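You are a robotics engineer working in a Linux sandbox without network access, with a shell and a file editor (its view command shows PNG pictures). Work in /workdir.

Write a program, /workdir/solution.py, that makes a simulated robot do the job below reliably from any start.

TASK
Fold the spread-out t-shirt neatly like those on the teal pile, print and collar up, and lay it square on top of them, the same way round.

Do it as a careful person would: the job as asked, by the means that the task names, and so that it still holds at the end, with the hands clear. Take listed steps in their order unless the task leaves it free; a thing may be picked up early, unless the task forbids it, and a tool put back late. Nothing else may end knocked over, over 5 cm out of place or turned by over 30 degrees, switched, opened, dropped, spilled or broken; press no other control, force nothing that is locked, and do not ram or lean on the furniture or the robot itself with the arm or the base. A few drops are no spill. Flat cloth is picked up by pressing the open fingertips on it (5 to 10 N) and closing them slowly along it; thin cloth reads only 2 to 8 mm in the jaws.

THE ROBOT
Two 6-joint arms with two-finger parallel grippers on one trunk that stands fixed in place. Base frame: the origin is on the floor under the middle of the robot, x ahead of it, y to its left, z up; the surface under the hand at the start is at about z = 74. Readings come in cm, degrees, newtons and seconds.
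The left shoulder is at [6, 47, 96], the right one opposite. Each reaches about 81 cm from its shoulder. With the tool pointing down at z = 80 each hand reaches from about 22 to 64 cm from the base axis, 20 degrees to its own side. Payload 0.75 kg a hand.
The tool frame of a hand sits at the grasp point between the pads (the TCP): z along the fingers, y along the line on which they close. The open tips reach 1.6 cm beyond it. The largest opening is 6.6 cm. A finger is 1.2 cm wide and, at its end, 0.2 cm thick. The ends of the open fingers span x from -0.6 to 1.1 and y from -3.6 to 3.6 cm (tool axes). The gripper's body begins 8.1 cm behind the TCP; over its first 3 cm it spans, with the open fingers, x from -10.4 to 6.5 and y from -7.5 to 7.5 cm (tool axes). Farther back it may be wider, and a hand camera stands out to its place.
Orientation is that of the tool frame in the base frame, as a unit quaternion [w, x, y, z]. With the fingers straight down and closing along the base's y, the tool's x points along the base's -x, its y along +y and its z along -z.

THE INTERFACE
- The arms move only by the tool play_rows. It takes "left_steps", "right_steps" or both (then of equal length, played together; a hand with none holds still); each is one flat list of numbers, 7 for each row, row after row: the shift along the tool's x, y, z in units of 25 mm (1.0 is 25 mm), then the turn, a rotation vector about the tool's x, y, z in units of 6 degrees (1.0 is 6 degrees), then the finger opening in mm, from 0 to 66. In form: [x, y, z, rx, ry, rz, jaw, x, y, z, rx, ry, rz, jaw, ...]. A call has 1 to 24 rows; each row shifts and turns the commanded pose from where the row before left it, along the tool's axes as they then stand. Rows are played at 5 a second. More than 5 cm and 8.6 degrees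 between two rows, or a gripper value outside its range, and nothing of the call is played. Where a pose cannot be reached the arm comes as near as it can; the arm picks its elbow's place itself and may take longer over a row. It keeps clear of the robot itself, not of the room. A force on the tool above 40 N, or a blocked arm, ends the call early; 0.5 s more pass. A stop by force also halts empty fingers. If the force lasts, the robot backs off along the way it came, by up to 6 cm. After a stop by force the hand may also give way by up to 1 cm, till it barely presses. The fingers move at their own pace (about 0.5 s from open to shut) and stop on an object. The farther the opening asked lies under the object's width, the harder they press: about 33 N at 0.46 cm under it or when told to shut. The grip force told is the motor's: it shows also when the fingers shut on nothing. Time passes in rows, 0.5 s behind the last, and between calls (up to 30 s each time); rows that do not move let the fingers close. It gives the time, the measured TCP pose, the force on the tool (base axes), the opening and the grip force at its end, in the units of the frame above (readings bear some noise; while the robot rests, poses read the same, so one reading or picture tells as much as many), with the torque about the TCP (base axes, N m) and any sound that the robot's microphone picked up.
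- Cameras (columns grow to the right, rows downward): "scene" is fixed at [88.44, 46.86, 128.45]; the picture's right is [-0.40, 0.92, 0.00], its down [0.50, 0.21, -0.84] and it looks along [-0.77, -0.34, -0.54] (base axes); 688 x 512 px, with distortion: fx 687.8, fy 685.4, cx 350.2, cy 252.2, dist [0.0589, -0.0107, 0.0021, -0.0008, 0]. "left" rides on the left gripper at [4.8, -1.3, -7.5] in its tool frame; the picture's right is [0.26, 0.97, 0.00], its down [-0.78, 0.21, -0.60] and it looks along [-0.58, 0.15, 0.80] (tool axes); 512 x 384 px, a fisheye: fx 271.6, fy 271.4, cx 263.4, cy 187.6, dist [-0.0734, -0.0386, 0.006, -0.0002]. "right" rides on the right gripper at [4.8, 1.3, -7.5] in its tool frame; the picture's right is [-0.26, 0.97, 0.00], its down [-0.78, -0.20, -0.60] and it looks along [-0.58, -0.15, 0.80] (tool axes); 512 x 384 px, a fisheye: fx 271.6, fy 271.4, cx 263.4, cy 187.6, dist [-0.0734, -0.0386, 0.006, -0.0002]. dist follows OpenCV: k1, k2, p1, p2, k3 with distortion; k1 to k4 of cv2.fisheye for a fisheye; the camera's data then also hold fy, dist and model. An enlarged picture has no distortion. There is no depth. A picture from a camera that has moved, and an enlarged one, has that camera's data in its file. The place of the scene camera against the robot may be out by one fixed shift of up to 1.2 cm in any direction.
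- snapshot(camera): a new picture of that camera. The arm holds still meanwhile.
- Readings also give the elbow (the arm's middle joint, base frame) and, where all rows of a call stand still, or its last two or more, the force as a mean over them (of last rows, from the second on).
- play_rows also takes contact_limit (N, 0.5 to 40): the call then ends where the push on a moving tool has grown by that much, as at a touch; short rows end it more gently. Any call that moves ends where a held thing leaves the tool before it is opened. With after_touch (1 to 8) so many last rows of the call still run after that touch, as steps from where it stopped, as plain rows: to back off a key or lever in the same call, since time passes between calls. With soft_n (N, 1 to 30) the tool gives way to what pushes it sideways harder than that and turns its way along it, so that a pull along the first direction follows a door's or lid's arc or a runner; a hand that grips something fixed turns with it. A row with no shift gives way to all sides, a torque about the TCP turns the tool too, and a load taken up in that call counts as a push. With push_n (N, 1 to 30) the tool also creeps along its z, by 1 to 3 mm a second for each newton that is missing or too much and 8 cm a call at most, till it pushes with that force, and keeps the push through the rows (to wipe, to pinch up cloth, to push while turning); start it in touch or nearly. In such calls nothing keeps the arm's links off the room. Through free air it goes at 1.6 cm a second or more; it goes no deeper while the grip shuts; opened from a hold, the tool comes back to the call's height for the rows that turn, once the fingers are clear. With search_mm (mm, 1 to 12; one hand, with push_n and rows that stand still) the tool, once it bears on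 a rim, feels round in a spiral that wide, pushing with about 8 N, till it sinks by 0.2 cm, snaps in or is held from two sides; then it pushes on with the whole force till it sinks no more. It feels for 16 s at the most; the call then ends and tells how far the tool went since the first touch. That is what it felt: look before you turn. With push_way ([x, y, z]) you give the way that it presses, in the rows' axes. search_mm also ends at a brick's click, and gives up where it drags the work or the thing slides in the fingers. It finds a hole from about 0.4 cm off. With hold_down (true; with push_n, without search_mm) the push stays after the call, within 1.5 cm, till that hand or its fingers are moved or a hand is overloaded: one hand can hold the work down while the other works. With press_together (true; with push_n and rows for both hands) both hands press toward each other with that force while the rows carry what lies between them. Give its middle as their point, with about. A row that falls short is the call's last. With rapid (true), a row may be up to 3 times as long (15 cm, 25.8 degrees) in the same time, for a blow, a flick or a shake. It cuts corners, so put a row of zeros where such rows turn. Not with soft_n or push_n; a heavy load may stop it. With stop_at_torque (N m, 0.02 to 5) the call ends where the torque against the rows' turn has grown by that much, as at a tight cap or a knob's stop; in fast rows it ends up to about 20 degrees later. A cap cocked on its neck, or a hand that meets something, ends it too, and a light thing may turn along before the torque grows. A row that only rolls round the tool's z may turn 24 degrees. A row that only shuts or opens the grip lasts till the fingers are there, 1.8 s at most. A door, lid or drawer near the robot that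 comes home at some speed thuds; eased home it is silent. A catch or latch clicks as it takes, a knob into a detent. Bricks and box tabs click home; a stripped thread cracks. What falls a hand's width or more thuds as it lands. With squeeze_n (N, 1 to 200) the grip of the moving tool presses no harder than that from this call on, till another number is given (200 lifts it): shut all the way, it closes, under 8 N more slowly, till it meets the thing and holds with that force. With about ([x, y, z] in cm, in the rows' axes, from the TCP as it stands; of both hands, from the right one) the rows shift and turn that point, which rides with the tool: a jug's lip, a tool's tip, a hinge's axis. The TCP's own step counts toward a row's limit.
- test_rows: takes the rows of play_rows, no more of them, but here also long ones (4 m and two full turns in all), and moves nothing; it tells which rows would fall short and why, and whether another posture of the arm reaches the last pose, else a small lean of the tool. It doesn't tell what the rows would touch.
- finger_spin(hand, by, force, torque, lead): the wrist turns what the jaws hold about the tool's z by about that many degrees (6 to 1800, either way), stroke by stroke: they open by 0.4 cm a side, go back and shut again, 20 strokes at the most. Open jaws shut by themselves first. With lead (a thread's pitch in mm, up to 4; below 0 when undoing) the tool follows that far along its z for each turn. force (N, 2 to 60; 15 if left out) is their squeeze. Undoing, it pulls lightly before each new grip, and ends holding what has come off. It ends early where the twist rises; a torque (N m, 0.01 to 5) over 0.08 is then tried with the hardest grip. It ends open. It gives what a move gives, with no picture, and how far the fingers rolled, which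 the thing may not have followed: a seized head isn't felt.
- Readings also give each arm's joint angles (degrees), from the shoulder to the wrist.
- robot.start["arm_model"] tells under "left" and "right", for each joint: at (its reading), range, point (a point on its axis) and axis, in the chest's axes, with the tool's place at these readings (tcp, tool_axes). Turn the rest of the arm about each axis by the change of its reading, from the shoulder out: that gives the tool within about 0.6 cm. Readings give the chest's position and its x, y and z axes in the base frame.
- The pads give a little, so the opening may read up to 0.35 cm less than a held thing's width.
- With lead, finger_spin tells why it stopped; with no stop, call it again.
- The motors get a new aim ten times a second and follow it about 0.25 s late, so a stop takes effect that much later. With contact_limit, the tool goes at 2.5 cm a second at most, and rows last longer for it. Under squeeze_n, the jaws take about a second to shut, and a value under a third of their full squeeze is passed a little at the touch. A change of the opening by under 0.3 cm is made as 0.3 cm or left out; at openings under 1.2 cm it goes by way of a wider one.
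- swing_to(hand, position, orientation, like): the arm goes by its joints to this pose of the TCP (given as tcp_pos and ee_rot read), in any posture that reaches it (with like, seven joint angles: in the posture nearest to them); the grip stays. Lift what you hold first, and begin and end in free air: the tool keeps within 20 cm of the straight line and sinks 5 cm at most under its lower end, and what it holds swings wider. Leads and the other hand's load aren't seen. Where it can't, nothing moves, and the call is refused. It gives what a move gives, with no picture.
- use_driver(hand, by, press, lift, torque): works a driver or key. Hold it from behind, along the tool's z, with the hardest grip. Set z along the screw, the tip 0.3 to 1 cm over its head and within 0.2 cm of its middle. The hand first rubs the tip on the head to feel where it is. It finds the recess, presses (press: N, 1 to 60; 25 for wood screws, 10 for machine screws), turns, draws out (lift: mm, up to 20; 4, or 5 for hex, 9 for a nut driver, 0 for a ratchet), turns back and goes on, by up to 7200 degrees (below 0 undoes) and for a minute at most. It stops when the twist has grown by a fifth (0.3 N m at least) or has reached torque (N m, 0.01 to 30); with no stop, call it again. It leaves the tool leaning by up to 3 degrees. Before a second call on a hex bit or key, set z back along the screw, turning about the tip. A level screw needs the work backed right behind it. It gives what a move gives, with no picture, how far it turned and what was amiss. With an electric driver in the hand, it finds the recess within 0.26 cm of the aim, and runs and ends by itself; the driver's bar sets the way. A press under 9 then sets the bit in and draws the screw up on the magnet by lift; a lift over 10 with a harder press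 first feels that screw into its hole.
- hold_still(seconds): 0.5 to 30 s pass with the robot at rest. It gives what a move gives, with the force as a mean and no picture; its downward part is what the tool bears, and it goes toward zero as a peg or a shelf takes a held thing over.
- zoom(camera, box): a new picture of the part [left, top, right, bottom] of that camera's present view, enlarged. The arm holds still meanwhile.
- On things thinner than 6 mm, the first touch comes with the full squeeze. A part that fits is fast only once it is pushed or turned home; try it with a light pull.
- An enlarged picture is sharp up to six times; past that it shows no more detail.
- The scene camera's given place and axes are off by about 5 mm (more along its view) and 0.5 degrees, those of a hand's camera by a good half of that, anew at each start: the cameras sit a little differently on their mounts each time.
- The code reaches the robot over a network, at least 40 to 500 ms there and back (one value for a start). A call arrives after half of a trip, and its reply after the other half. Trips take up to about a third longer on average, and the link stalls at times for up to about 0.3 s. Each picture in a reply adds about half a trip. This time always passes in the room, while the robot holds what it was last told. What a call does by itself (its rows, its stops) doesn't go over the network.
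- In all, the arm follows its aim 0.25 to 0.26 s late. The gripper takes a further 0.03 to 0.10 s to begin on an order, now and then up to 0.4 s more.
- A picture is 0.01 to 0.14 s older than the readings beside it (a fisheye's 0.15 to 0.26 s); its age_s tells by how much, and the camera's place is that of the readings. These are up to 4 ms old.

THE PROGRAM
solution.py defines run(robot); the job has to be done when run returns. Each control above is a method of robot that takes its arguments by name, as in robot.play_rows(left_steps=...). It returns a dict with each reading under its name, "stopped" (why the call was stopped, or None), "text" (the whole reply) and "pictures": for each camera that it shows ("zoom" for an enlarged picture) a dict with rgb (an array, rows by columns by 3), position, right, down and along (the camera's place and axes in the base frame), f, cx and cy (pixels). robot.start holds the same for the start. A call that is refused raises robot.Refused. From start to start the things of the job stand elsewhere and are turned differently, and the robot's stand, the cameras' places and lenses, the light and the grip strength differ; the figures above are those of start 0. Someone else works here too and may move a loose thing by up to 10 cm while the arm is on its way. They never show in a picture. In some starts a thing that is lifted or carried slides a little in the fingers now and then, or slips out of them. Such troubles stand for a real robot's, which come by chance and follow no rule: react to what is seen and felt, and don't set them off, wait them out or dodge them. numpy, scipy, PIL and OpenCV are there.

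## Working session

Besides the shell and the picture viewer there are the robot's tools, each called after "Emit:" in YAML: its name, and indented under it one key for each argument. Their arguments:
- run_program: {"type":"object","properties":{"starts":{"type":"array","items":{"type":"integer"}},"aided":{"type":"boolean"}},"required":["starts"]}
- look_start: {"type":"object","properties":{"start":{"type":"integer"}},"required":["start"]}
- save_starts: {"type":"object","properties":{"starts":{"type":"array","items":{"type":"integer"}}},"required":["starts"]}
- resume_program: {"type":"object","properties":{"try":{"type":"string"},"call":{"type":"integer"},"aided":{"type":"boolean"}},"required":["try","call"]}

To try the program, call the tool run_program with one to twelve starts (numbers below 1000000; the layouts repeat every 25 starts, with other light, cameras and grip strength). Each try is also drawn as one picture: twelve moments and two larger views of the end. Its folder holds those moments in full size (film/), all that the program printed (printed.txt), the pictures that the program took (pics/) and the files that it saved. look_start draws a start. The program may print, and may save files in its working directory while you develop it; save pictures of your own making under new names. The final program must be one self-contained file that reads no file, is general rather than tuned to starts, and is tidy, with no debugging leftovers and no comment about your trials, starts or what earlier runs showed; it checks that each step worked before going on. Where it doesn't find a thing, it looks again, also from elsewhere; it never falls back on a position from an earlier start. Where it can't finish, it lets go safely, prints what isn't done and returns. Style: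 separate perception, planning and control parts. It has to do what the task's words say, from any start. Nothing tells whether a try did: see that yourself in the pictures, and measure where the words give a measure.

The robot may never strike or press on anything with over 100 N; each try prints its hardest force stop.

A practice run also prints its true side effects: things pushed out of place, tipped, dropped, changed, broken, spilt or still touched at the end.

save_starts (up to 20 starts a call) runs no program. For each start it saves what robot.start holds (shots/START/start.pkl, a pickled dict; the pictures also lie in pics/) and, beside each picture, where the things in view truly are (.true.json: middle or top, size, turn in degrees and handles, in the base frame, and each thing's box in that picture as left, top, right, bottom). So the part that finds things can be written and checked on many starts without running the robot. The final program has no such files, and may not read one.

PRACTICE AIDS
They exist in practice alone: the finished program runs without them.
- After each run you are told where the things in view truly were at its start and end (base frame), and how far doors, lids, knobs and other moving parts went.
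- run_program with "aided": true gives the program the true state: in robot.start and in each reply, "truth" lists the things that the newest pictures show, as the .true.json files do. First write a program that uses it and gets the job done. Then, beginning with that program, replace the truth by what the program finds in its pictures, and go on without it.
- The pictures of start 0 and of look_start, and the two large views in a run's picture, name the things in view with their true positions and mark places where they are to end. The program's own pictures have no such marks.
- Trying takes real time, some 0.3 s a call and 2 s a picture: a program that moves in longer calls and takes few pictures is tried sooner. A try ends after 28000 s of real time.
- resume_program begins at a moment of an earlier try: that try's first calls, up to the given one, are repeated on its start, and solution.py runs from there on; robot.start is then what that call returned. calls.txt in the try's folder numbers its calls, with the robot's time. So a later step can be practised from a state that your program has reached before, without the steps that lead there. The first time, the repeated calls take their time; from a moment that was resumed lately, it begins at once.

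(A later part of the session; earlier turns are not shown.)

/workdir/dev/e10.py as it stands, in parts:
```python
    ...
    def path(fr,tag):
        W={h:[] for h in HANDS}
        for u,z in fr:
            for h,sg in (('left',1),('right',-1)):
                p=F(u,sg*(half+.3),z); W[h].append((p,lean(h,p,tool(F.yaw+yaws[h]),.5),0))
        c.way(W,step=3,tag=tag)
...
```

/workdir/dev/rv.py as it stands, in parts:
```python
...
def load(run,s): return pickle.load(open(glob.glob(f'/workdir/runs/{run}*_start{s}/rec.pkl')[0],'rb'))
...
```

```bash
cd /workdir; cat src/e_job.py src/z_debug.py; cat dev/rv.py dev/sv.py
```

```text
# ---------------------------------------------------------------- the job

class Job:
    TRIES = 3

    def __init__(self, robot):
        self.calibration = Calibration()
        self.arms = Arms(robot, self.calibration)
        self.start_pictures = robot.start["pictures"]
        self.shirt = self.pile = self.sight = None
        self.width = self.length = 0.0

    def look_from(self, viewpoints):
        views = []
        for viewpoint in viewpoints:
            self.arms.travel(view_poses(viewpoint))
            views += self.arms.views()
        return views

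    def well_seen(self):
        return min(self.sight.support(self.shirt, [self.pile]), self.sight.support(self.pile, [self.shirt])) > 0.6

    def survey(self):
        """Find shirt and pile, calibrate the robot on them and take the pile's measures."""
        views = self.arms.views(self.start_pictures, self.start_pictures)
        for _ in range(self.TRIES):
            self.sight = Sight(views + self.look_from(VIEWPOINTS), self.calibration)
            self.shirt = find_spread_shirt(self.sight)
            self.pile = find_pile(self.sight, self.shirt)
            self.sight.fit([self.shirt, self.pile], calibrate=True, scales=(1, .7, .5, .4, .3, .3, .3))
            if self.well_seen():
                _, length, width = self.pile.box()
                self.width, self.length = width + 1.2, length + 0.6
                self.shirt.keep_shape(0)
                self.pile.keep_shape(0)
                return
            views = []
        raise Unfinished("no spread shirt and pile were found")

    def observe(self):
        """Find shirt and pile again near where they should be, from more places if need be."""
        for viewpoints in (VIEWPOINTS[1:], VIEWPOINTS):
            self.sight = Sight(self.look_from(viewpoints), self.calibration)
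            self.sight.search(self.shirt, range(-24, 25, 4), 15, others=[self.pile])
            self.sight.search(self.pile, range(-18, 19, 6), 12, others=[self.shirt])
            self.sight.fit([self.shirt, self.pile])
            if self.well_seen():
                return
        raise Unfinished("the shirt doesn't lie as it should")

    def approach(self, poses):
        """Hover over poses and check that the shirt still lies as it was seen; if not, look for it again."""
        self.arms.hover(poses)
        if Sight(self.arms.views(), self.calibration).agreement([self.shirt, self.pile]) > 0.6:
            return True
        self.observe()
        return False

    def slide_to(self, station):
        station = clear_of_pile(station, self.shirt, self.pile)
        paths = plan_slide(self.shirt, station)
        if not self.approach({hand: path[0] for hand, path in paths.items()}):
            return
        self.arms.press(paths, force=3, rest=5)
        start, tips = self.shirt.frame, self.arms.tips()
        holds = {hand: start.local(path[0].tip) for hand, path in paths.items()}
        yaw = yaw_of(tips["left"] - tips["right"]) - yaw_of(holds["left"] - holds["right"])
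        self.shirt.place(Frame(tips["right"] - Frame((0, 0), yaw)(*holds["right"]), yaw))
        self.observe()

    def grasp(self, grips):
        """Pinch the cloth with both hands, a little farther in for a hand that misses."""
        if not self.approach({hand: grip.pose for hand, grip in grips.items()}):
            return False
        missed = self.arms.pinch(grips)
        if missed:
            self.arms.let_go(missed)
            again = {hand: Grip(pose._replace(tip=pose.tip + shift), shift) for hand, (pose, shift) in grips.items()}
            missed = self.arms.pinch({hand: again[hand] for hand in missed})
        if missed:
            self.arms.let_go()
            self.observe()
        return not missed

    def plan_side_fold(self, side):
        """Fold so that the width comes right and the collar stays near the middle."""
        shirt, half = self.shirt, self.width / 2

        def line(u):
            return half + (np.clip(0.6 * (half - shirt.fold_line(-side, u)), -1, 1) if shirt.is_folded(-side) else 0)

        offsets = {hand: self.sight.local_offset(shirt, shirt.frame(u, side * v))
                   for hand, (u, v) in SideFold.edge_points(shirt).items()}
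        return SideFold(shirt, side, line, offsets)

    def fold_side(self, side):
        for _ in range(2 * self.TRIES):
            fold = self.plan_side_fold(side)
            if not fold.within_reach():
                self.slide_to(SIDE_STATIONS[side])
            elif self.grasp(fold.grips):
                self.arms.follow(fold.carry(self.arms.tips()))
                self.arms.follow(fold.release(), trim=(1, 1, 0.7))
                self.shirt.expect(Garment.SIDE[side], self.width / 2, 3).expect(Garment.HEIGHT, 1.2, 0)
                self.observe()
                return
        raise Unfinished("the side of the shirt could not be taken up")

    def fold_across(self):
        for _ in range(2 * self.TRIES):
            fold = FoldAcross(self.shirt, self.length)
            if not fold.within_reach():
                self.slide_to(ACROSS_STATION)
            elif self.grasp(fold.grips):
                self.arms.follow(fold.lift(), step=3.5)
                hem = fold.drawn_hem(self.arms.tips())
                self.arms.views()
                self.arms.follow(fold.carry(hem), step=3.5)
                self.arms.follow(fold.release(hem), trim=(1, 1, 0.7))
                self.shirt = folded(self.shirt.size, self.width, self.length, 2.2)
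                self.shirt.place(Frame(fold.frame(fold.spine(hem) - self.shirt.start, 0), fold.frame.yaw))
                self.observe()
                return
        raise Unfinished("the shoulders of the shirt could not be taken up")

    def lay_on_pile(self):
        for _ in range(2 * self.TRIES):
            transfer = Transfer(self.shirt)
            if self.grasp(transfer.grips):
                self.arms.follow(joined(transfer.lift(), transfer.carry(self.pile)), step=3.5)
                self.arms.views()
                self.arms.follow(transfer.lower(self.pile), step=2.5)
                self.arms.follow(transfer.release(self.pile), trim=(1, 1, 0.7))
                self.sight = Sight(self.look_from(VIEWPOINTS[1:]), self.calibration)
                return
        raise Unfinished("the folded shirt could not be taken up")


def run(robot):
    job = Job(robot)
    steps = [("find the shirt and the pile", job.survey),
             ("fold the left side", lambda: job.fold_side(LEFT)),
             ("fold the right side", lambda: job.fold_side(RIGHT)),
             ("fold the shirt in half", job.fold_across),
             ("lay it on the pile", job.lay_on_pile)]
    for number, (_, step) in enumerate(steps):
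        try:
            step()
        except (Unfinished, robot.Refused) as reason:
            print(f"Stopped: {reason}. Not done: {', '.join(name for name, _ in steps[number:])}.")
            job.arms.let_go()
            return
    print("The shirt is folded and lies on the pile.")


# ================================================================ DEBUG
import pickle as _pk, time as _tm, builtins as _bi, traceback as _tb
_LOG = []
_T0 = _tm.time()
_REC = {'shots': [], 'states': []}
np.set_printoptions(linewidth=200, suppress=True)
def log(*a):
    if not _LOG: _LOG.append(open('log.txt', 'w'))
    _bi.print(*a, file=_LOG[0], flush=True)
def _things(r):
    t = r.get('truth') or []
    return t['things'] if isinstance(t, dict) else t
class _Proxy:
    def __init__(s, robot):
        s.r = robot; s.start = robot.start; s.Refused = robot.Refused; s.n = 0; s.job = None; s.truth = {}; s.note(robot.start)
    def note(s, r):
        for t in _things(r):
            if 'own_corners' in t: s.truth['shirt'] = t
            elif 'size' in t: s.truth['pile%d' % (t['centre'][2] > 76)] = t
    def snapshot(s, camera):
        r = s.r.snapshot(camera=camera); s.n += 1; s.note(r)
        p = dict(r['pictures'][camera]); p['rgb'] = cv2.imencode('.jpg', p['rgb'], [cv2.IMWRITE_JPEG_QUALITY, 97, cv2.IMWRITE_JPEG_SAMPLING_FACTOR, cv2.IMWRITE_JPEG_SAMPLING_FACTOR_444])[1]
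        _REC['shots'].append((s.n, camera, p, s.job.arms.read(camera) if camera in HANDS else None, dict(s.truth)))
        return r
    def play_rows(s, **k):
        import sys
        f = sys._getframe(1); names = []
        while f and len(names) < 6:
            if f.f_code.co_name not in ('_play', 'follow', 'wrapped', '<lambda>', '<listcomp>'): names.append(f.f_code.co_name)
            if f.f_code.co_name == 'run': break
            f = f.f_back
        r = s.r.play_rows(**k); s.n += 1; s.note(r); a = s.job.arms; a.reading = r
        o = f"[{s.n} t={r['time_s']:.1f} real={_tm.time()-_T0:.0f}] {'<'.join(names[:3])} rows={max(len(v) for kk, v in k.items() if 'steps' in kk)//7} {r['stopped'] or ''}"
        for h in HANDS:
            if h + '_steps' in k:
                p, R = a.read(h)
                o += f"\n    {h[0]} p={a.pose(h).tip.round(1)} dp={(p-a.aim[h].tip).round(1)} tilt={tilt(R):.0f} F={np.round(r.get(h+'_mean force', r[h+'_force']),0)} op={r[h+'_opening']} g={r[h+'_grasp_force']} q={[int(v) for v in r[h+'_joint angles']]}"
        for l in r['text'].split('\n'):
            if not l.startswith(('left_', 'right_', 'chest', 'time_s', 'left joints', 'right joints', 'stops so far')): o += '\n    >> ' + l[:220]
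        log(o); return r
def _state(job, tag):
    px = job.arms.robot; g = job.shirt
    _REC['states'].append((tag, len(_REC['shots']), g.values.copy() if g else None, job.pile.values.copy() if job.pile else None, {k: v.copy() for k, v in job.calibration.values.items()}, dict(px.truth)))
    if g is None or job.sight is None: return
    pts, miss = job.sight.border_of(g, [job.pile]); m = np.sort(miss) if len(miss) > 10 else np.zeros(11)
    log(f"STATE {tag} shots={len(_REC['shots'])} pose={g.values[:3].round(1)} size={g.size:.3f} h={g.values[4]:.1f} folds={g.values[5:].round(1)} sup={job.sight.support(g,[job.pile]):.2f}/{job.sight.support(job.pile,[g]):.2f} miss={m[5]:.1f}..{m[-6]:.1f} pile={job.pile.middle[:2].round(1)} {job.pile.box()[0].yaw:.1f}")
    T = px.truth.get('shirt')
    if T: log('   TRUE', g.frame.local(np.array(T['own_corners'] + [T['neck']])).round(1).tolist(), 'top', T['top_z'])
def _wrap(cls, name, after):
    f = getattr(cls, name)
    def wrapped(self, *a, **k):
        out = f(self, *a, **k); after(self, out, *a); return out
    setattr(cls, name, wrapped)
_wrap(Job, 'survey', lambda j, o: (_state(j, 'survey'), log('   target', round(j.width, 1), round(j.length, 1), 'top', round(j.pile.top, 1), {k: v.round(1).tolist() for k, v in j.calibration.values.items()})))
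_wrap(Job, 'observe', lambda j, o: _state(j, 'observe'))
_wrap(Job, 'lay_on_pile', lambda j, o: _state(j, 'final'))
_wrap(Sight, 'agreement', lambda s, o, g: log('   agreement %.2f bare %d' % (o, s.bare_area(g[0]))))
_wrap(Sight, 'local_offset', lambda s, o, g, p: log('   offset', o[:2].round(1)))
_JOB = []
def _hem(f, o, tips):
    _JOB.append(f); log('   hem predicted %.1f' % o, {h: t.round(1) for h, t in tips.items()})
_wrap(FoldAcross, 'drawn_hem', _hem)
def _carry(f, o, hem):
    j = _JOB[0]; T = j.arms.robot.truth.get('shirt')
    _REC['states'].append(('lifted', len(_REC['shots']), j.shirt.values.copy(), j.pile.values.copy(), j.calibration.values, dict(j.arms.robot.truth)))
    if T: log('   hem used', np.round(hem, 1) if not isinstance(hem, Frame) else (f.frame.local(hem.origin).round(1), round(wrap(hem.yaw - f.frame.yaw), 1)), 'TRUE', f.frame.local(np.array(T['own_corners'][:2])).round(1).tolist())
_wrap(FoldAcross, 'carry', _carry)
_init = Job.__init__
def _job_init(self, robot):
    robot.job = self; _JOB.append(self); _init(self, robot)
Job.__init__ = _job_init
_run = run
def run(robot):
    px = _Proxy(robot)
    try:
        _run(px)
    except Exception:
        log(_tb.format_exc()); raise
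    finally:
        try: _state(px.job, 'end')
        except Exception: log(_tb.format_exc())
        _pk.dump((robot.start, _REC), open('rec.pkl', 'wb'))
"""rv.py run starts state-indices [res] [cols]: top-down mosaics of the recorded states"""
import sys,pickle,glob
exec(open('/workdir/src/a_head.py').read()+open('/workdir/src/b_perception.py').read())
def load(run,s): return pickle.load(open(glob.glob(f'/workdir/runs/{run}*_start{s}/rec.pkl')[0],'rb'))
def view(shot):
    n,cam,p,pose,truth=shot; p=dict(p); p['rgb']=cv2.imdecode(p['rgb'],1); v=View(cam,p,pose); v.rgb=p['rgb']; return v
def garment(vals): g=Garment(); g.values=vals.copy(); return g
def calib(c): k=Calibration(); k.values=c; return k
def mosaic(views,cal,F,ur,vr,z,res):
    us=np.arange(ur[1],ur[0],-res); vs=np.arange(vr[1],vr[0],-res); U,V=np.meshgrid(us,vs,indexing='ij')
    pts=F.origin+U.reshape(-1,1)*F.u+V.reshape(-1,1)*F.v+z*UP; acc=0; ws=1e-12
    for v in views:
        im=np.stack([v.sample(v.rgb[...,c].astype(np.float32),pts,cal) for c in (2,1,0)],-1)
        ok=v.sample(cv2.erode((v.labels!=0).astype(np.float32),np.ones((5,5))),pts,cal)>.99
        d=pts-v.position; r=np.linalg.norm(d,axis=1); w=ok*(v.lens[0,0]/r*(d[:,2]/r)**2)**10
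        gain=190/np.percentile(v.rgb[...,1],85); acc=acc+im*w[:,None]*gain; ws=ws+w
    return np.clip(acc/ws[:,None]*1.15,0,255).reshape(*U.shape,3).astype(np.uint8)
if __name__=='__main__':
    res=float(sys.argv[4]) if len(sys.argv)>4 else .2; ims=[]; idx=[int(i) for i in sys.argv[3].split(',')]; R=float(sys.argv[6]) if len(sys.argv)>6 else 28
    for s in sys.argv[2].split(','):
        st,rec=load(sys.argv[1],s)
        for i in idx:
            try: tag,n,gv,pv,c,T=rec['states'][i]
            except IndexError: ims.append(ims[0]*0); continue
            g=garment(pv if tag in('final','end') and 'shirt' in T and T['shirt']['centre'][2]>77 else gv); F=Frame(g.middle,g.frame.yaw)
            im=mosaic([view(x) for x in rec['shots'][n-6:n]],calib(c),F,(-R,R),(-R,R),g.top-.3+(1.5 if g.top>77 else 0),res)
            for q in F.local(g.outline(1.5)): cv2.circle(im,(int((R-q[1])/res),int((R-q[0])/res)),1,(0,0,255),-1)
            cv2.putText(im,f'{s}:{i} {tag}',(3,14),0,.5,(255,0,0),1); ims.append(im)
    cols=int(sys.argv[5]) if len(sys.argv)>5 else len(idx)
    while len(ims)%cols: ims.append(ims[0]*0)
    cv2.imwrite('/workdir/pics/s.png',np.vstack([np.hstack(ims[i:i+cols]) for i in range(0,len(ims),cols)]))
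"""sv.py run starts shot-indices width cols"""
import sys; sys.path.insert(0,'/workdir/dev')
from rv import *
w=int(sys.argv[4]); cols=int(sys.argv[5]); ims=[]
for s in sys.argv[2].split(','):
    st,rec=load(sys.argv[1],s)
    for i in sys.argv[3].split(','):
        x=rec['shots'][int(i)]; im=cv2.resize(cv2.imdecode(x[2]['rgb'],1)[:,:,::-1],(w,w*3//4),interpolation=cv2.INTER_AREA); cv2.putText(im,f'{s}:{i} {x[1]}',(4,16),0,.5,(0,255,255),2); ims.append(im)
while len(ims)%cols: ims.append(ims[0]*0)
cv2.imwrite('/workdir/pics/s.png',np.vstack([np.hstack(ims[i:i+cols]) for i in range(0,len(ims),cols)]))
```

```bash
cd /workdir; cat runs/016_start5/log.txt | cut -c1-200 | tail -150; ls runs/016_start5 runs/016_start5/film
```

```text
    l p=[ 28.5  22.  109. ] dp=[ 0.5  0.  -0.8] tilt=5 F=[ 0. -0. -2.] op=6.6 g=0.2 q=[46, -1, 0, 84, 3, 101, 48]
    r p=[ 30.2 -14.2 109.2] dp=[ 0.2 -0.2 -0.8] tilt=3 F=[-1. -2. -3.] op=6.4 g=0.1 q=[53, 12, 0, 64, 2, 106, 28]
STATE observe shots=27 pose=[37.8 -2.8 60.6] size=0.998 h=1.2 folds=[  9.3   8.6  99.   99.  -99.  -99. ] sup=1.00/1.00 miss=-1.2..0.7 pile=[ 33.5 -28.4] 1.7
   TRUE [[-0.1, -16.1], [0.0, 4.6], [33.2, -5.8], [34.5, -24.6], [42.9, 0.7]] top 75.7
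   offset [0.6 0. ]
   offset [-0.1  0.1]
[45 t=67.0 real=599] travel<hover<approach rows=11 
    l p=[52.6 33.8 85.6] dp=[-0.3  0.2 -0.5] tilt=5 F=[-4.  1.  0.] op=0.0 g=23.3 q=[14, 32, 0, 79, 3, 70, -21]
    r p=[33.9 -1.8 85.8] dp=[-0.2 -0.3 -0.4] tilt=3 F=[-3. -5. -0.] op=0.0 g=24.0 q=[58, 41, 0, 61, 2, 78, 3]
[46 t=68.4 real=600] hover<approach<slide_to rows=3 
    l p=[51.2 30.1 82. ] dp=[ 0.3  0.  -0.1] tilt=4 F=[-1.  0.  1.] op=0.0 g=23.8 q=[18, 34, 0, 83, 3, 63, -17]
    r p=[35.7  1.7 81.8] dp=[-0.3 -0.2 -0.3] tilt=3 F=[-5. -7. -0.] op=0.0 g=23.6 q=[58, 54, 0, 45, 2, 82, 3]
   agreement 0.97 bare 1
[50 t=70.9 real=610] press<slide_to<fold_side rows=3 
    l p=[51.3 30.1 75.8] dp=[0.4 0.  0.1] tilt=4 F=[0. 0. 1.] op=0.0 g=23.5 q=[18, 41, 0, 84, 4, 56, -17]
    r p=[35.9  2.1 75.9] dp=[-0.1  0.1  0.1] tilt=2 F=[1. 1. 2.] op=0.0 g=23.3 q=[58, 59, 0, 47, 2, 74, 3]
[51 t=75.7 real=758] press<slide_to<fold_side rows=20 
    l p=[30.1 30.5 74.9] dp=[ 0.8  0.1 -0.4] tilt=3 F=[ 4. -2.  4.] op=0.0 g=23.7 q=[32, 18, 0, 133, 4, 30, 20]
    r p=[27.5 -2.3 74.4] dp=[ 0.4  0.1 -0.9] tilt=2 F=[4. 5. 4.] op=0.0 g=23.4 q=[64, 44, 0, 81, 1, 55, -13]
[52 t=79.1 real=806] travel<look_from<observe rows=13 
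    l p=[ 44.5  33.1 105.8] dp=[-0.5  0.1 -0.1] tilt=5 F=[-4.  1. -1.] op=6.55 g=0.1 q=[18, 11, 0, 73, 3, 98, -59]
    r p=[ 39.7 -22.  104.9] dp=[-0.3 -0.  -1.1] tilt=4 F=[ 1.  1. -2.] op=6.6 g=0.0 q=[36, 14, 0, 69, 1, 99, -48]
[56 t=83.5 real=815] travel<look_from<observe rows=13 
    l p=[ 27.9  22.1 109.3] dp=[-0.1  0.  -0.6] tilt=5 F=[ 2. -1. -1.] op=6.55 g=0.1 q=[47, -2, 0, 85, 3, 101, 49]
    r p=[ 29.6 -14.  109.1] dp=[-0.4  0.  -0.9] tilt=3 F=[-0. -1. -3.] op=6.6 g=0.1 q=[54, 11, 0, 64, 1, 105, 28]
STATE observe shots=36 pose=[31.5 -5.9 85.3] size=0.998 h=1.2 folds=[  9.7   8.3  99.   99.  -99.  -99. ] sup=1.00/1.00 miss=-1.2..0.6 pile=[ 33.5 -28.4] 1.7
   TRUE [[0.2, -16.2], [0.1, 5.0], [33.3, -5.7], [34.7, -24.6], [43.3, 0.7]] top 75.8
   offset [0.4 0.1]
   offset [-0. -0.]
[60 t=88.3 real=824] travel<hover<approach rows=14 
    l p=[59.1 28.7 84.6] dp=[-0.7  0.4 -0.5] tilt=5 F=[-8.  2.  0.] op=3.95 g=0.0 q=[17, 50, 0, 48, 4, 83, 104]
    r p=[44.7 -8.9 85. ] dp=[-1.1 -0.2 -0.2] tilt=3 F=[-4. -4. -0.] op=4.0 g=0.1 q=[44, 43, 0, 59, 3, 77, -47]
[61 t=89.7 real=825] hover<approach<grasp rows=3 
    l p=[57.7 24.6 81. ] dp=[-0.7  0.1 -0.2] tilt=4 F=[-1. -0.  1.] op=3.95 g=0.1 q=[21, 52, 0, 51, 4, 77, 108]
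    r p=[46.5 -5.1 80.9] dp=[-0.8 -0.2 -0.3] tilt=3 F=[-5. -6.  0.] op=4.0 g=0.0 q=[45, 56, 0, 42, 3, 80, -46]
   agreement 0.96 bare 4
[65 t=92.1 real=847] press<pinch<grasp rows=3 
    l p=[57.8 24.7 75.2] dp=[-0.6  0.2  0.4] tilt=5 F=[-6.  3.  9.] op=3.93 g=0.0 q=[21, 58, 0, 52, 4, 71, 108]
    r p=[46.6 -5.  75.1] dp=[-0.6 -0.   0.2] tilt=3 F=[ 1. -0.  2.] op=4.0 g=0.0 q=[45, 61, 0, 44, 3, 73, -46]
[66 t=95.7 real=940] press<pinch<grasp rows=14 
    l p=[57.9 24.6 75.1] dp=[-0.1  0.1  1. ] tilt=4 F=[ 8. -3.  8.] op=0.49 g=6.3 q=[21, 57, 0, 53, 4, 70, 109]
    r p=[46.4 -4.6 74.1] dp=[-0.6  0.3 -0.2] tilt=3 F=[3. 3. 6.] op=0.57 g=2.6 q=[45, 62, 0, 45, 3, 71, -45]
[67 t=98.8 real=1019] fold_side<run rows=12 
    l p=[34.8 26.5 78.8] dp=[-0.1  0.1  0.7] tilt=4 F=[ 0. -0.  1.] op=0.47 g=6.6 q=[33, 19, 0, 118, 4, 44, 120]
    r p=[38.1 -4.7 77.3] dp=[-0.3 -0.5 -0.8] tilt=3 F=[ 2.  3. -0.] op=0.31 g=30.0 q=[52, 48, 0, 65, 1, 68, -37]
[68 t=100.8 real=1100] fold_side<run rows=6 
    l p=[28.5 27.1 76.1] dp=[-0.2  0.4 -0.3] tilt=4 F=[ 2. -3. -2.] op=2.47 g=0.0 q=[39, 17, 0, 130, 4, 35, 126]
    r p=[33.  -3.9 76.1] dp=[-0.5 -0.6 -1.4] tilt=4 F=[ 4.  6. -2.] op=2.52 g=0.1 q=[58, 45, 0, 73, 1, 63, -32]
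[69 t=106.3 real=1125] travel<look_from<observe rows=24 
    l p=[ 44.   32.9 104.7] dp=[-0.3  0.1 -0.2] tilt=5 F=[-4.  1. -2.] op=6.37 g=0.0 q=[18, 10, 0, 76, 3, 95, -52]
    r p=[ 39.7 -21.3 103.5] dp=[-0.  -0.1 -1.5] tilt=3 F=[ 0.  1. -3.] op=6.42 g=0.0 q=[37, 14, 0, 71, 1, 96, -47]
[70 t=107.4 real=1128] travel<look_from<observe rows=2 
    l p=[ 44.7  33.  105.6] dp=[-0.3 -0.  -0.3] tilt=5 F=[-5.  2. -2.] op=6.37 g=0.1 q=[18, 12, 0, 72, 3, 98, -60]
    r p=[ 40.  -22.  104.4] dp=[-0.  -0.  -1.5] tilt=3 F=[ 1. -0. -2.] op=6.42 g=0.1 q=[36, 14, 0, 70, 1, 98, -48]
[74 t=111.8 real=1137] travel<look_from<observe rows=13 
    l p=[ 28.2  21.9 109.1] dp=[ 0.2 -0.1 -0.8] tilt=6 F=[ 1. -2. -1.] op=6.37 g=0.1 q=[46, -1, 0, 84, 3, 101, 48]
    r p=[ 30.  -13.9 108.9] dp=[ 0.   0.1 -1.1] tilt=3 F=[-2. -1. -3.] op=6.42 g=0.0 q=[54, 12, 0, 64, 1, 105, 28]
STATE observe shots=45 pose=[31.7 -6.1 81.7] size=0.998 h=1.2 folds=[  9.4   8.5   9.    7.9 -99.  -99. ] sup=1.00/1.00 miss=-1.4..0.3 pile=[ 33.5 -28.4] 1.7
   TRUE [[0.8, -1.6], [0.1, 4.5], [33.3, -5.5], [33.2, 7.7], [43.2, 0.6]] top 76.4
[78 t=116.5 real=1147] travel<hover<approach rows=13 
    l p=[41.5 33.6 86.5] dp=[-0.2 -0.1  0.4] tilt=4 F=[-1. -1.  2.] op=0.0 g=23.4 q=[19, 14, 0, 108, 3, 60, -58]
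    r p=[25.9  0.9 85.8] dp=[-0.4 -0.5 -0.4] tilt=3 F=[-2. -6.  1.] op=0.0 g=23.7 q=[67, 39, 0, 65, 1, 77, 63]
[79 t=117.9 real=1149] hover<approach<slide_to rows=3 
    l p=[39.9 30.1 82.4] dp=[-0.1 -0.1  0.3] tilt=4 F=[ 1. -1.  1.] op=0.0 g=23.4 q=[25, 18, 0, 111, 3, 53, -53]
    r p=[27.5  4.6 82. ] dp=[-0.5 -0.4 -0.2] tilt=3 F=[-3. -6. -1.] op=0.0 g=23.2 q=[67, 51, 0, 51, 1, 79, 63]
   agreement 0.96 bare 0
[83 t=120.4 real=1164] press<slide_to<fold_across rows=3 
    l p=[39.8 30.1 76. ] dp=[-0.2 -0.   0.3] tilt=3 F=[ 1. -1.  1.] op=0.0 g=23.6 q=[24, 26, 0, 113, 3, 42, -53]
    r p=[27.8  4.8 76.1] dp=[-0.3 -0.2  0.3] tilt=2 F=[1. 2. 1.] op=0.0 g=23.8 q=[67, 55, 0, 53, 1, 72, 62]
[84 t=126.0 real=1332] press<slide_to<fold_across rows=24 
    l p=[33.7 12.8 75.3] dp=[-0.1  0.7  0.2] tilt=4 F=[-3.  4.  6.] op=0.0 g=23.7 q=[49, 36, 0, 97, 3, 49, 55]
    r p=[57.4 -1.9 74.7] dp=[-1.2  0.6 -0.5] tilt=31 F=[4. 6. 7.] op=0.0 g=22.9 q=[41, 62, 0, 49, 1, 37, -48]
[85 t=127.7 real=1382] press<slide_to<fold_across rows=5 
    l p=[32.4  4.2 75.4] dp=[0.2 0.  0.2] tilt=4 F=[-2.  4.  6.] op=0.0 g=23.2 q=[56, 45, 0, 78, 3, 58, 77]
    r p=[60.  -4.8 74.6] dp=[ 0.3 -0.5 -0.1] tilt=30 F=[-5. -3.  3.] op=0.0 g=23.1 q=[38, 63, 0, 47, 1, 39, -63]
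[86 t=131.8 real=1411] travel<look_from<observe rows=17 
    l p=[ 44.7  32.8 104.8] dp=[-0.3 -0.3 -1.1] tilt=6 F=[-1.  1. -2.] op=6.6 g=0.0 q=[18, 12, 0, 73, 4, 97, -59]
    r p=[ 40.5 -22.1 104.7] dp=[ 0.5 -0.1 -1.3] tilt=3 F=[-0.  0. -3.] op=6.6 g=0.1 q=[36, 14, 0, 69, 1, 98, -49]
[90 t=136.3 real=1420] travel<look_from<observe rows=13 
    l p=[ 27.6  21.5 108.8] dp=[-0.3 -0.5 -1.1] tilt=5 F=[ 0. -0. -2.] op=6.6 g=0.1 q=[47, -2, 0, 85, 4, 100, 49]
    r p=[ 30.2 -14.1 109.1] dp=[ 0.2 -0.1 -0.9] tilt=2 F=[-0. -2. -2.] op=6.6 g=0.0 q=[54, 12, 0, 64, 1, 105, 28]
STATE observe shots=54 pose=[ 70.3   1.6 180.1] size=0.998 h=1.2 folds=[ 10.3   8.3   8.1   8.1 -99.  -99. ] sup=1.00/1.00 miss=-0.9..0.4 pile=[ 33.6 -28.4] 1.6
   TRUE [[1.7, -1.6], [1.1, 4.8], [34.4, -6.1], [34.2, 7.1], [44.2, -0.0]] top 76.2
[94 t=141.3 real=1429] travel<hover<approach rows=15 
    l p=[27.9 12.  85.5] dp=[-0.1 -0.3  0.1] tilt=13 F=[ 0. -2.  1.] op=4.0 g=0.0 q=[51, 16, 0, 107, 16, 52, 114]
    r p=[ 28.1 -10.   85.7] dp=[ 0.6 -0.5  0.2] tilt=12 F=[1. 0. 2.] op=4.03 g=0.1 q=[55, 18, 0, 103, 12, 53, 115]
[95 t=142.7 real=1431] hover<approach<grasp rows=3 
    l p=[27.3  8.5 80.9] dp=[-0.6  0.1 -0.5] tilt=13 F=[-2.  3.  0.] op=4.0 g=0.0 q=[54, 26, 0, 102, 16, 48, 117]
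    r p=[28.  -6.4 81. ] dp=[ 0.3 -0.9 -0.5] tilt=11 F=[-2. -4.  1.] op=4.03 g=0.1 q=[58, 28, 0, 97, 12, 50, 117]
   agreement 0.87 bare 1
[99 t=145.1 real=1444] press<pinch<grasp rows=3 
    l p=[27.7  8.  75.3] dp=[-0.2 -0.4  0.3] tilt=13 F=[-1.  1.  7.] op=3.98 g=0.1 q=[54, 33, 0, 103, 18, 39, 114]
    r p=[28.4 -5.9 75.3] dp=[ 0.7 -0.3  0.2] tilt=11 F=[0. 1. 2.] op=4.03 g=0.0 q=[57, 35, 0, 97, 14, 41, 115]
[100 t=148.6 real=1548] press<pinch<grasp rows=14 
    l p=[28.3  8.2 75.3] dp=[-0.6 -0.6  0.9] tilt=13 F=[-2. -0.  7.] op=0.47 g=3.5 q=[53, 33, 0, 102, 19, 40, 112]
    r p=[28.1 -5.3 74.4] dp=[ 0.4 -0.1 -0.2] tilt=12 F=[-2. -4.  8.] op=0.18 g=30.0 q=[58, 36, 0, 97, 14, 40, 115]
[101 t=150.9 real=1582] fold_across<run rows=8 
    l p=[28.7  9.1 95.5] dp=[ 0.1  0.5 -1.9] tilt=13 F=[ 0. -1. -0.] op=0.29 g=30.2 q=[52, 15, 0, 88, 13, 74, 121]
    r p=[28.4 -6.4 95.5] dp=[ 0.2 -0.5 -2. ] tilt=11 F=[-0.  1. -2.] op=0.18 g=29.2 q=[57, 18, 0, 81, 11, 76, 121]
   hem predicted 32.1 {'left': array([28.7,  9.1, 95.5]), 'right': array([28.4, -6.4, 95.5])}
   hem used 32.1 TRUE [[30.6, 1.9], [31.2, -4.4]]
[105 t=155.5 real=1618] fold_across<run rows=13 
    l p=[56.1  8.7 77.5] dp=[-0.1  0.6 -0.8] tilt=17 F=[-3.  2.  1.] op=0.29 g=30.3 q=[31, 65, 0, 34, 15, 72, 99]
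    r p=[55.7 -6.1 77.6] dp=[-0.2  0.3 -0.9] tilt=17 F=[-8. -5.  2.] op=0.18 g=29.7 q=[35, 68, 0, 26, 13, 74, 98]
[106 t=157.6 real=1634] fold_across<run rows=6 
    l p=[61.2  8.2 77. ] dp=[ 0.   0.8 -1. ] tilt=25 F=[-7.  4.  1.] op=2.5 g=0.0 q=[29, 67, 0, 34, 17, 58, 93]
    r p=[60.2 -6.9 75.1] dp=[-0.7 -0.1 -3. ] tilt=26 F=[ 8.  6. -2.] op=2.5 g=0.5 q=[32, 67, 0, 36, 16, 55, 90]
[107 t=162.9 real=1659] travel<look_from<observe rows=23 
    l p=[ 45.3  33.1 104.6] dp=[ 0.3  0.1 -1.3] tilt=5 F=[ 6. -2.  1.] op=6.4 g=0.1 q=[17, 13, 0, 72, 3, 97, -59]
    r p=[ 40.7 -21.8 104.6] dp=[ 0.7  0.2 -1.4] tilt=3 F=[5. 3. 1.] op=6.4 g=0.1 q=[36, 15, 0, 68, 1, 98, -49]
[111 t=167.3 real=1665] travel<look_from<observe rows=13 
    l p=[ 28.7  22.1 109. ] dp=[ 0.7  0.1 -0.9] tilt=5 F=[ 3. -3.  1.] op=6.4 g=0.0 q=[46, -2, 0, 84, 3, 100, 48]
    r p=[ 30.2 -14.  108.5] dp=[ 0.2 -0.  -1.5] tilt=4 F=[-0. -2. -2.] op=6.4 g=0.0 q=[53, 13, 0, 64, 1, 105, 28]
STATE observe shots=66 pose=[ 19.   -5.4 370.4] size=0.998 h=2.0 folds=[ 8.8  8.6  9.3 10.5 22.5 22.5] sup=0.92/1.00 miss=-6.7..1.5 pile=[ 33.5 -28.4] 1.7
   TRUE [[38.8, 1.0], [39.1, -5.0], [35.3, 4.7], [36.7, -2.8], [44.0, 0.9]] top 77.4
[115 t=172.2 real=1673] travel<hover<approach rows=14 
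    l p=[40.8 10.2 85.3] dp=[-0.   0.8 -0.8] tilt=13 F=[-4.  4.  0.] op=5.49 g=0.0 q=[41, 33, 0, 80, 14, 64, 117]
    r p=[ 43.8 -12.6  85.4] dp=[-0.2 -0.4 -0.9] tilt=12 F=[-4. -4.  0.] op=5.49 g=0.2 q=[37, 36, 0, 72, 13, 72, 90]
[116 t=173.6 real=1674] hover<approach<grasp rows=3 
    l p=[41.5  6.4 81.5] dp=[ 0.1  1.  -0.7] tilt=13 F=[-4.  3.  1.] op=5.49 g=0.1 q=[43, 42, 0, 71, 14, 63, 119]
    r p=[43.1 -8.7 81.5] dp=[-0.3 -0.5 -0.8] tilt=12 F=[-4. -4.  1.] op=5.49 g=0.0 q=[41, 43, 0, 67, 13, 69, 93]
   agreement 0.64 bare 2
[120 t=176.1 real=1682] press<pinch<grasp rows=3 
    l p=[42.2  5.9 75.9] dp=[0.8 0.4 0. ] tilt=13 F=[1. 1. 6.] op=5.49 g=0.1 q=[43, 48, 0, 71, 14, 56, 118]
    r p=[43.6 -8.2 75.5] dp=[ 0.2  0.  -0.4] tilt=12 F=[1. 2. 1.] op=5.49 g=0.1 q=[41, 49, 0, 67, 14, 62, 91]
[121 t=179.6 real=1735] press<pinch<grasp rows=14 
    l p=[42.1  5.7 75.8] dp=[0.7 0.4 0.4] tilt=13 F=[-4.  4.  8.] op=0.96 g=29.9 q=[43, 48, 0, 70, 14, 56, 119]
    r p=[43.9 -7.7 74.7] dp=[-0.2  0.4 -1.1] tilt=13 F=[-6. -4.  9.] op=0.68 g=21.4 q=[41, 51, 0, 66, 14, 61, 91]
[122 t=185.2 real=1785] lay_on_pile<run rows=24 
    l p=[ 45.5 -17.3 101.6] dp=[-0.3  0.  -1.2] tilt=59 F=[-1.  0.  0.] op=0.91 g=29.2 q=[53, 52, 0, 34, 23, 37, 113]
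    r p=[ 46.5 -31.3 101.6] dp=[ 0.2  0.3 -1.2] tilt=3 F=[5. 4. 1.] op=0.65 g=20.2 q=[22, 16, 0, 72, -1, 93, 84]
[123 t=186.1 real=1792] lay_on_pile<run rows=1 
    l p=[ 45.1 -18.6 101.9] dp=[-0.4  0.1 -0.8] tilt=63 F=[-0. -1.  1.] op=0.91 g=28.5 q=[54, 53, 0, 34, 26, 32, 111]
    r p=[ 46.1 -32.6 101.7] dp=[ 0.2  0.5 -1.1] tilt=9 F=[5. 4. 0.] op=0.65 g=21.0 q=[25, 14, 0, 75, -8, 92, 87]
[127 t=192.2 real=1846] lay_on_pile<run rows=21 
    l p=[ 24.1 -20.8  80.7] dp=[-0.   0.1 -0.1] tilt=30 F=[-1.  5.  5.] op=0.88 g=28.4 q=[71, 65, 0, 34, 12, 52, 139]
    r p=[ 24.8 -35.1  81. ] dp=[0.4 0.2 0.1] tilt=12 F=[-1.  2.  1.] op=0.65 g=20.6 q=[21, -3, 0, 146, 19, 39, 69]
[128 t=194.2 real=1950] lay_on_pile<run rows=6 
    l p=[ 23.6 -20.8  80. ] dp=[ 0.1  0.1 -0.3] tilt=30 F=[ 1. -0.  5.] op=4.47 g=0.0 q=[71, 65, 0, 34, 12, 52, 140]
    r p=[ 23.7 -35.6  79.9] dp=[ 0.1 -0.1 -0.4] tilt=12 F=[ 2.  1. -1.] op=4.55 g=0.1 q=[21, -3, 0, 148, 20, 37, 69]
[129 t=199.8 real=1983] travel<look_from<lay_on_pile rows=24 
    l p=[ 45.1  33.2 104.2] dp=[ 0.1  0.2 -1.6] tilt=6 F=[ 0.  0. -2.] op=6.58 g=0.1 q=[17, 13, 0, 73, 4, 97, -60]
    r p=[ 40.1 -22.1 105.2] dp=[ 0.1 -0.1 -0.7] tilt=2 F=[-5. -3. -3.] op=6.45 g=0.1 q=[36, 13, 0, 70, 1, 98, -48]
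[133 t=204.4 real=1992] travel<look_from<lay_on_pile rows=13 
    l p=[ 27.9  22.1 108.6] dp=[-0.1  0.1 -1.3] tilt=5 F=[ 2. -1.  0.] op=6.58 g=0.2 q=[47, -2, 0, 86, 3, 100, 48]
    r p=[ 30.5 -13.9 108.5] dp=[ 0.5  0.1 -1.4] tilt=3 F=[-0. -2. -3.] op=6.45 g=0.1 q=[53, 13, 0, 64, 1, 105, 28]
STATE final shots=78 pose=[ 19.   -5.4 370.4] size=0.998 h=2.0 folds=[ 8.8  8.6  9.3 10.5 22.5 22.5] sup=0.00/0.55 miss=0.0..0.0 pile=[ 33.5 -28.4] 1.7
   TRUE [[15.6, -22.7], [13.5, -32.1], [15.5, -24.6], [14.1, -25.7], [19.4, -23.0]] top 82.1
STATE end shots=78 pose=[ 19.   -5.4 370.4] size=0.998 h=2.0 folds=[ 8.8  8.6  9.3 10.5 22.5 22.5] sup=0.00/0.55 miss=0.0..0.0 pile=[ 33.5 -28.4] 1.7
   TRUE [[15.6, -22.7], [13.5, -32.1], [15.5, -24.6], [14.1, -25.7], [19.4, -23.0]] top 82.1
runs/016_start5:
calls.txt
film
film.png
log.txt
pics
printed.txt
rec.pkl
solution.py

runs/016_start5/film:
00_0s.png
01_14s.png
02_33s.png
03_48s.png
04_64s.png
05_80s.png
06_101s.png
07_119s.png
08_144s.png
09_164s.png
10_187s.png
11_206s.png
```

```bash
cd /workdir; python3 dev/rv.py 016 2,3,4,5 0,2,4,5,7 0.2 5 28
```

```text
(no output)
```

View /workdir/pics/s.png

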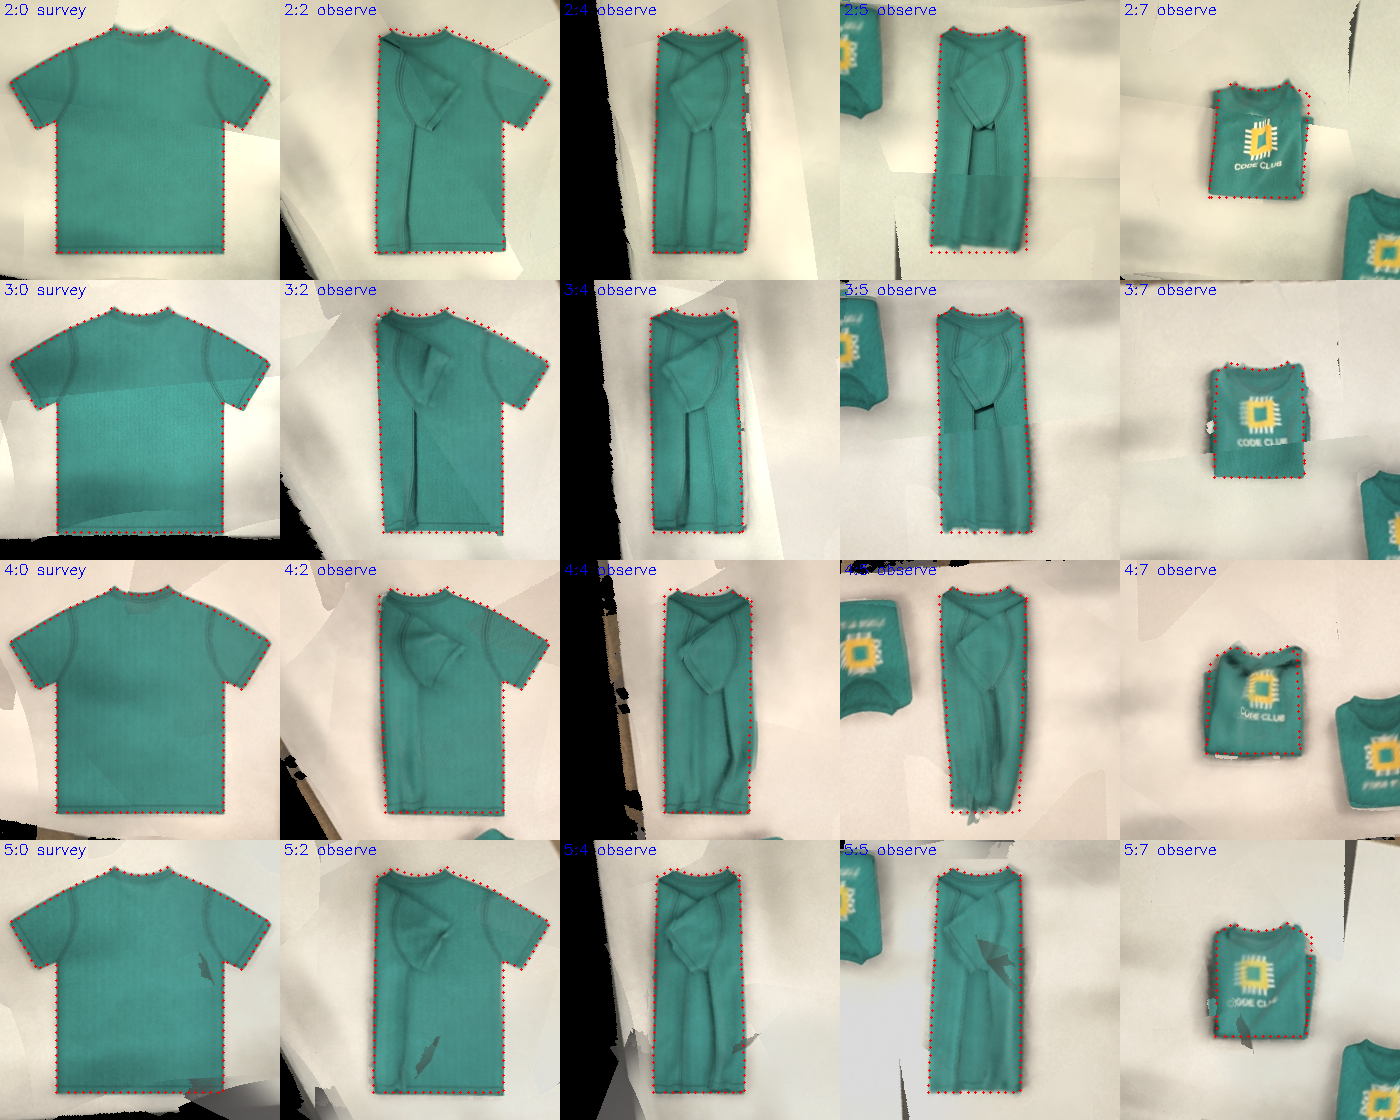

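```bash
cd /workdir; python3 dev/sv.py 016 5 57,58,59,69,70,71,72,73,74,75,76,77 460 3; cat runs/016_start5/printed.txt; python3 - <<'E'
import sys; sys.path.insert(0,'/workdir/dev')
from rv import *
st,rec=load('016',5)
print([ (s[0],s[1]) for s in rec['states']])
import pprint; pprint.pprint(rec['states'][-1][5]); pprint.pprint(rec['states'][0][5])
E
```

```text
The shirt is folded and lies on the pile.
[('survey', 9), ('observe', 18), ('observe', 27), ('observe', 36), ('observe', 45), ('observe', 54), ('lifted', 60), ('observe', 66), ('final', 78), ('end', 78)]
{'pile0': {'centre': [33.0, -28.3, 75.0],
           'foot_top_z': [73.8, 76.2],
           'name': 'folded teal t-shirt',
           'size': [18.9, 22.9, 2.1],
           'tilt': 0,
           'yaw': -91.0},
 'pile1': {'centre': [33.1, -27.5, 77.1],
           'foot_top_z': [76.1, 78.2],
           'name': 'folded teal t-shirt',
           'size': [18.9, 22.9, 2.1],
           'tilt': 0,
           'yaw': -89.0},
 'shirt': {'centre': [31.1, -27.1, 79.4],
           'corners': [[42.5, -36.0, 79.1],
                       [40.6, -16.7, 76.7],
                       [21.5, -19.0, 79.6],
                       [22.5, -36.5, 79.4]],
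           'lies_open': 0.3,
           'name': 'spread teal t-shirt',
           'neck': [42.3, -24.6, 78.3],
           'own_corners': [[38.5, -25.0, 79.1],
                           [38.1, -34.6, 79.1],
                           [38.7, -26.8, 79.2],
                           [37.6, -28.2, 79.2]],
           'top_z': 82.1}}
{'pile0': {'centre': [33.0, -28.3, 75.0],
           'foot_top_z': [73.8, 76.2],
           'name': 'folded teal t-shirt',
           'size': [18.9, 22.9, 2.1],
           'tilt': 0,
           'yaw': -91.0},
 'pile1': {'centre': [33.1, -27.5, 77.1],
           'foot_top_z': [76.1, 78.2],
           'name': 'folded teal t-shirt',
           'size': [18.9, 22.9, 2.1],
           'tilt': 0,
           'yaw': -89.0},
 'shirt': {'centre': [44.2, 15.2, 74.2],
           'corners': [[57.2, 39.6, 74.3],
                       [22.1, 33.2, 74.2],
                       [20.1, 0.0, 74.2],
                       [54.1, -10.7, 74.3]],
           'lies_open': 1.0,
           'name': 'spread teal t-shirt',
           'neck': [64.5, 13.9, 74.2],
           'own_corners': [[20.1, 0.0, 74.2],
                           [22.1, 33.2, 74.2],
                           [57.2, 39.6, 74.3],
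                           [54.1, -10.7, 74.3]],
           'top_z': 74.8}}
```

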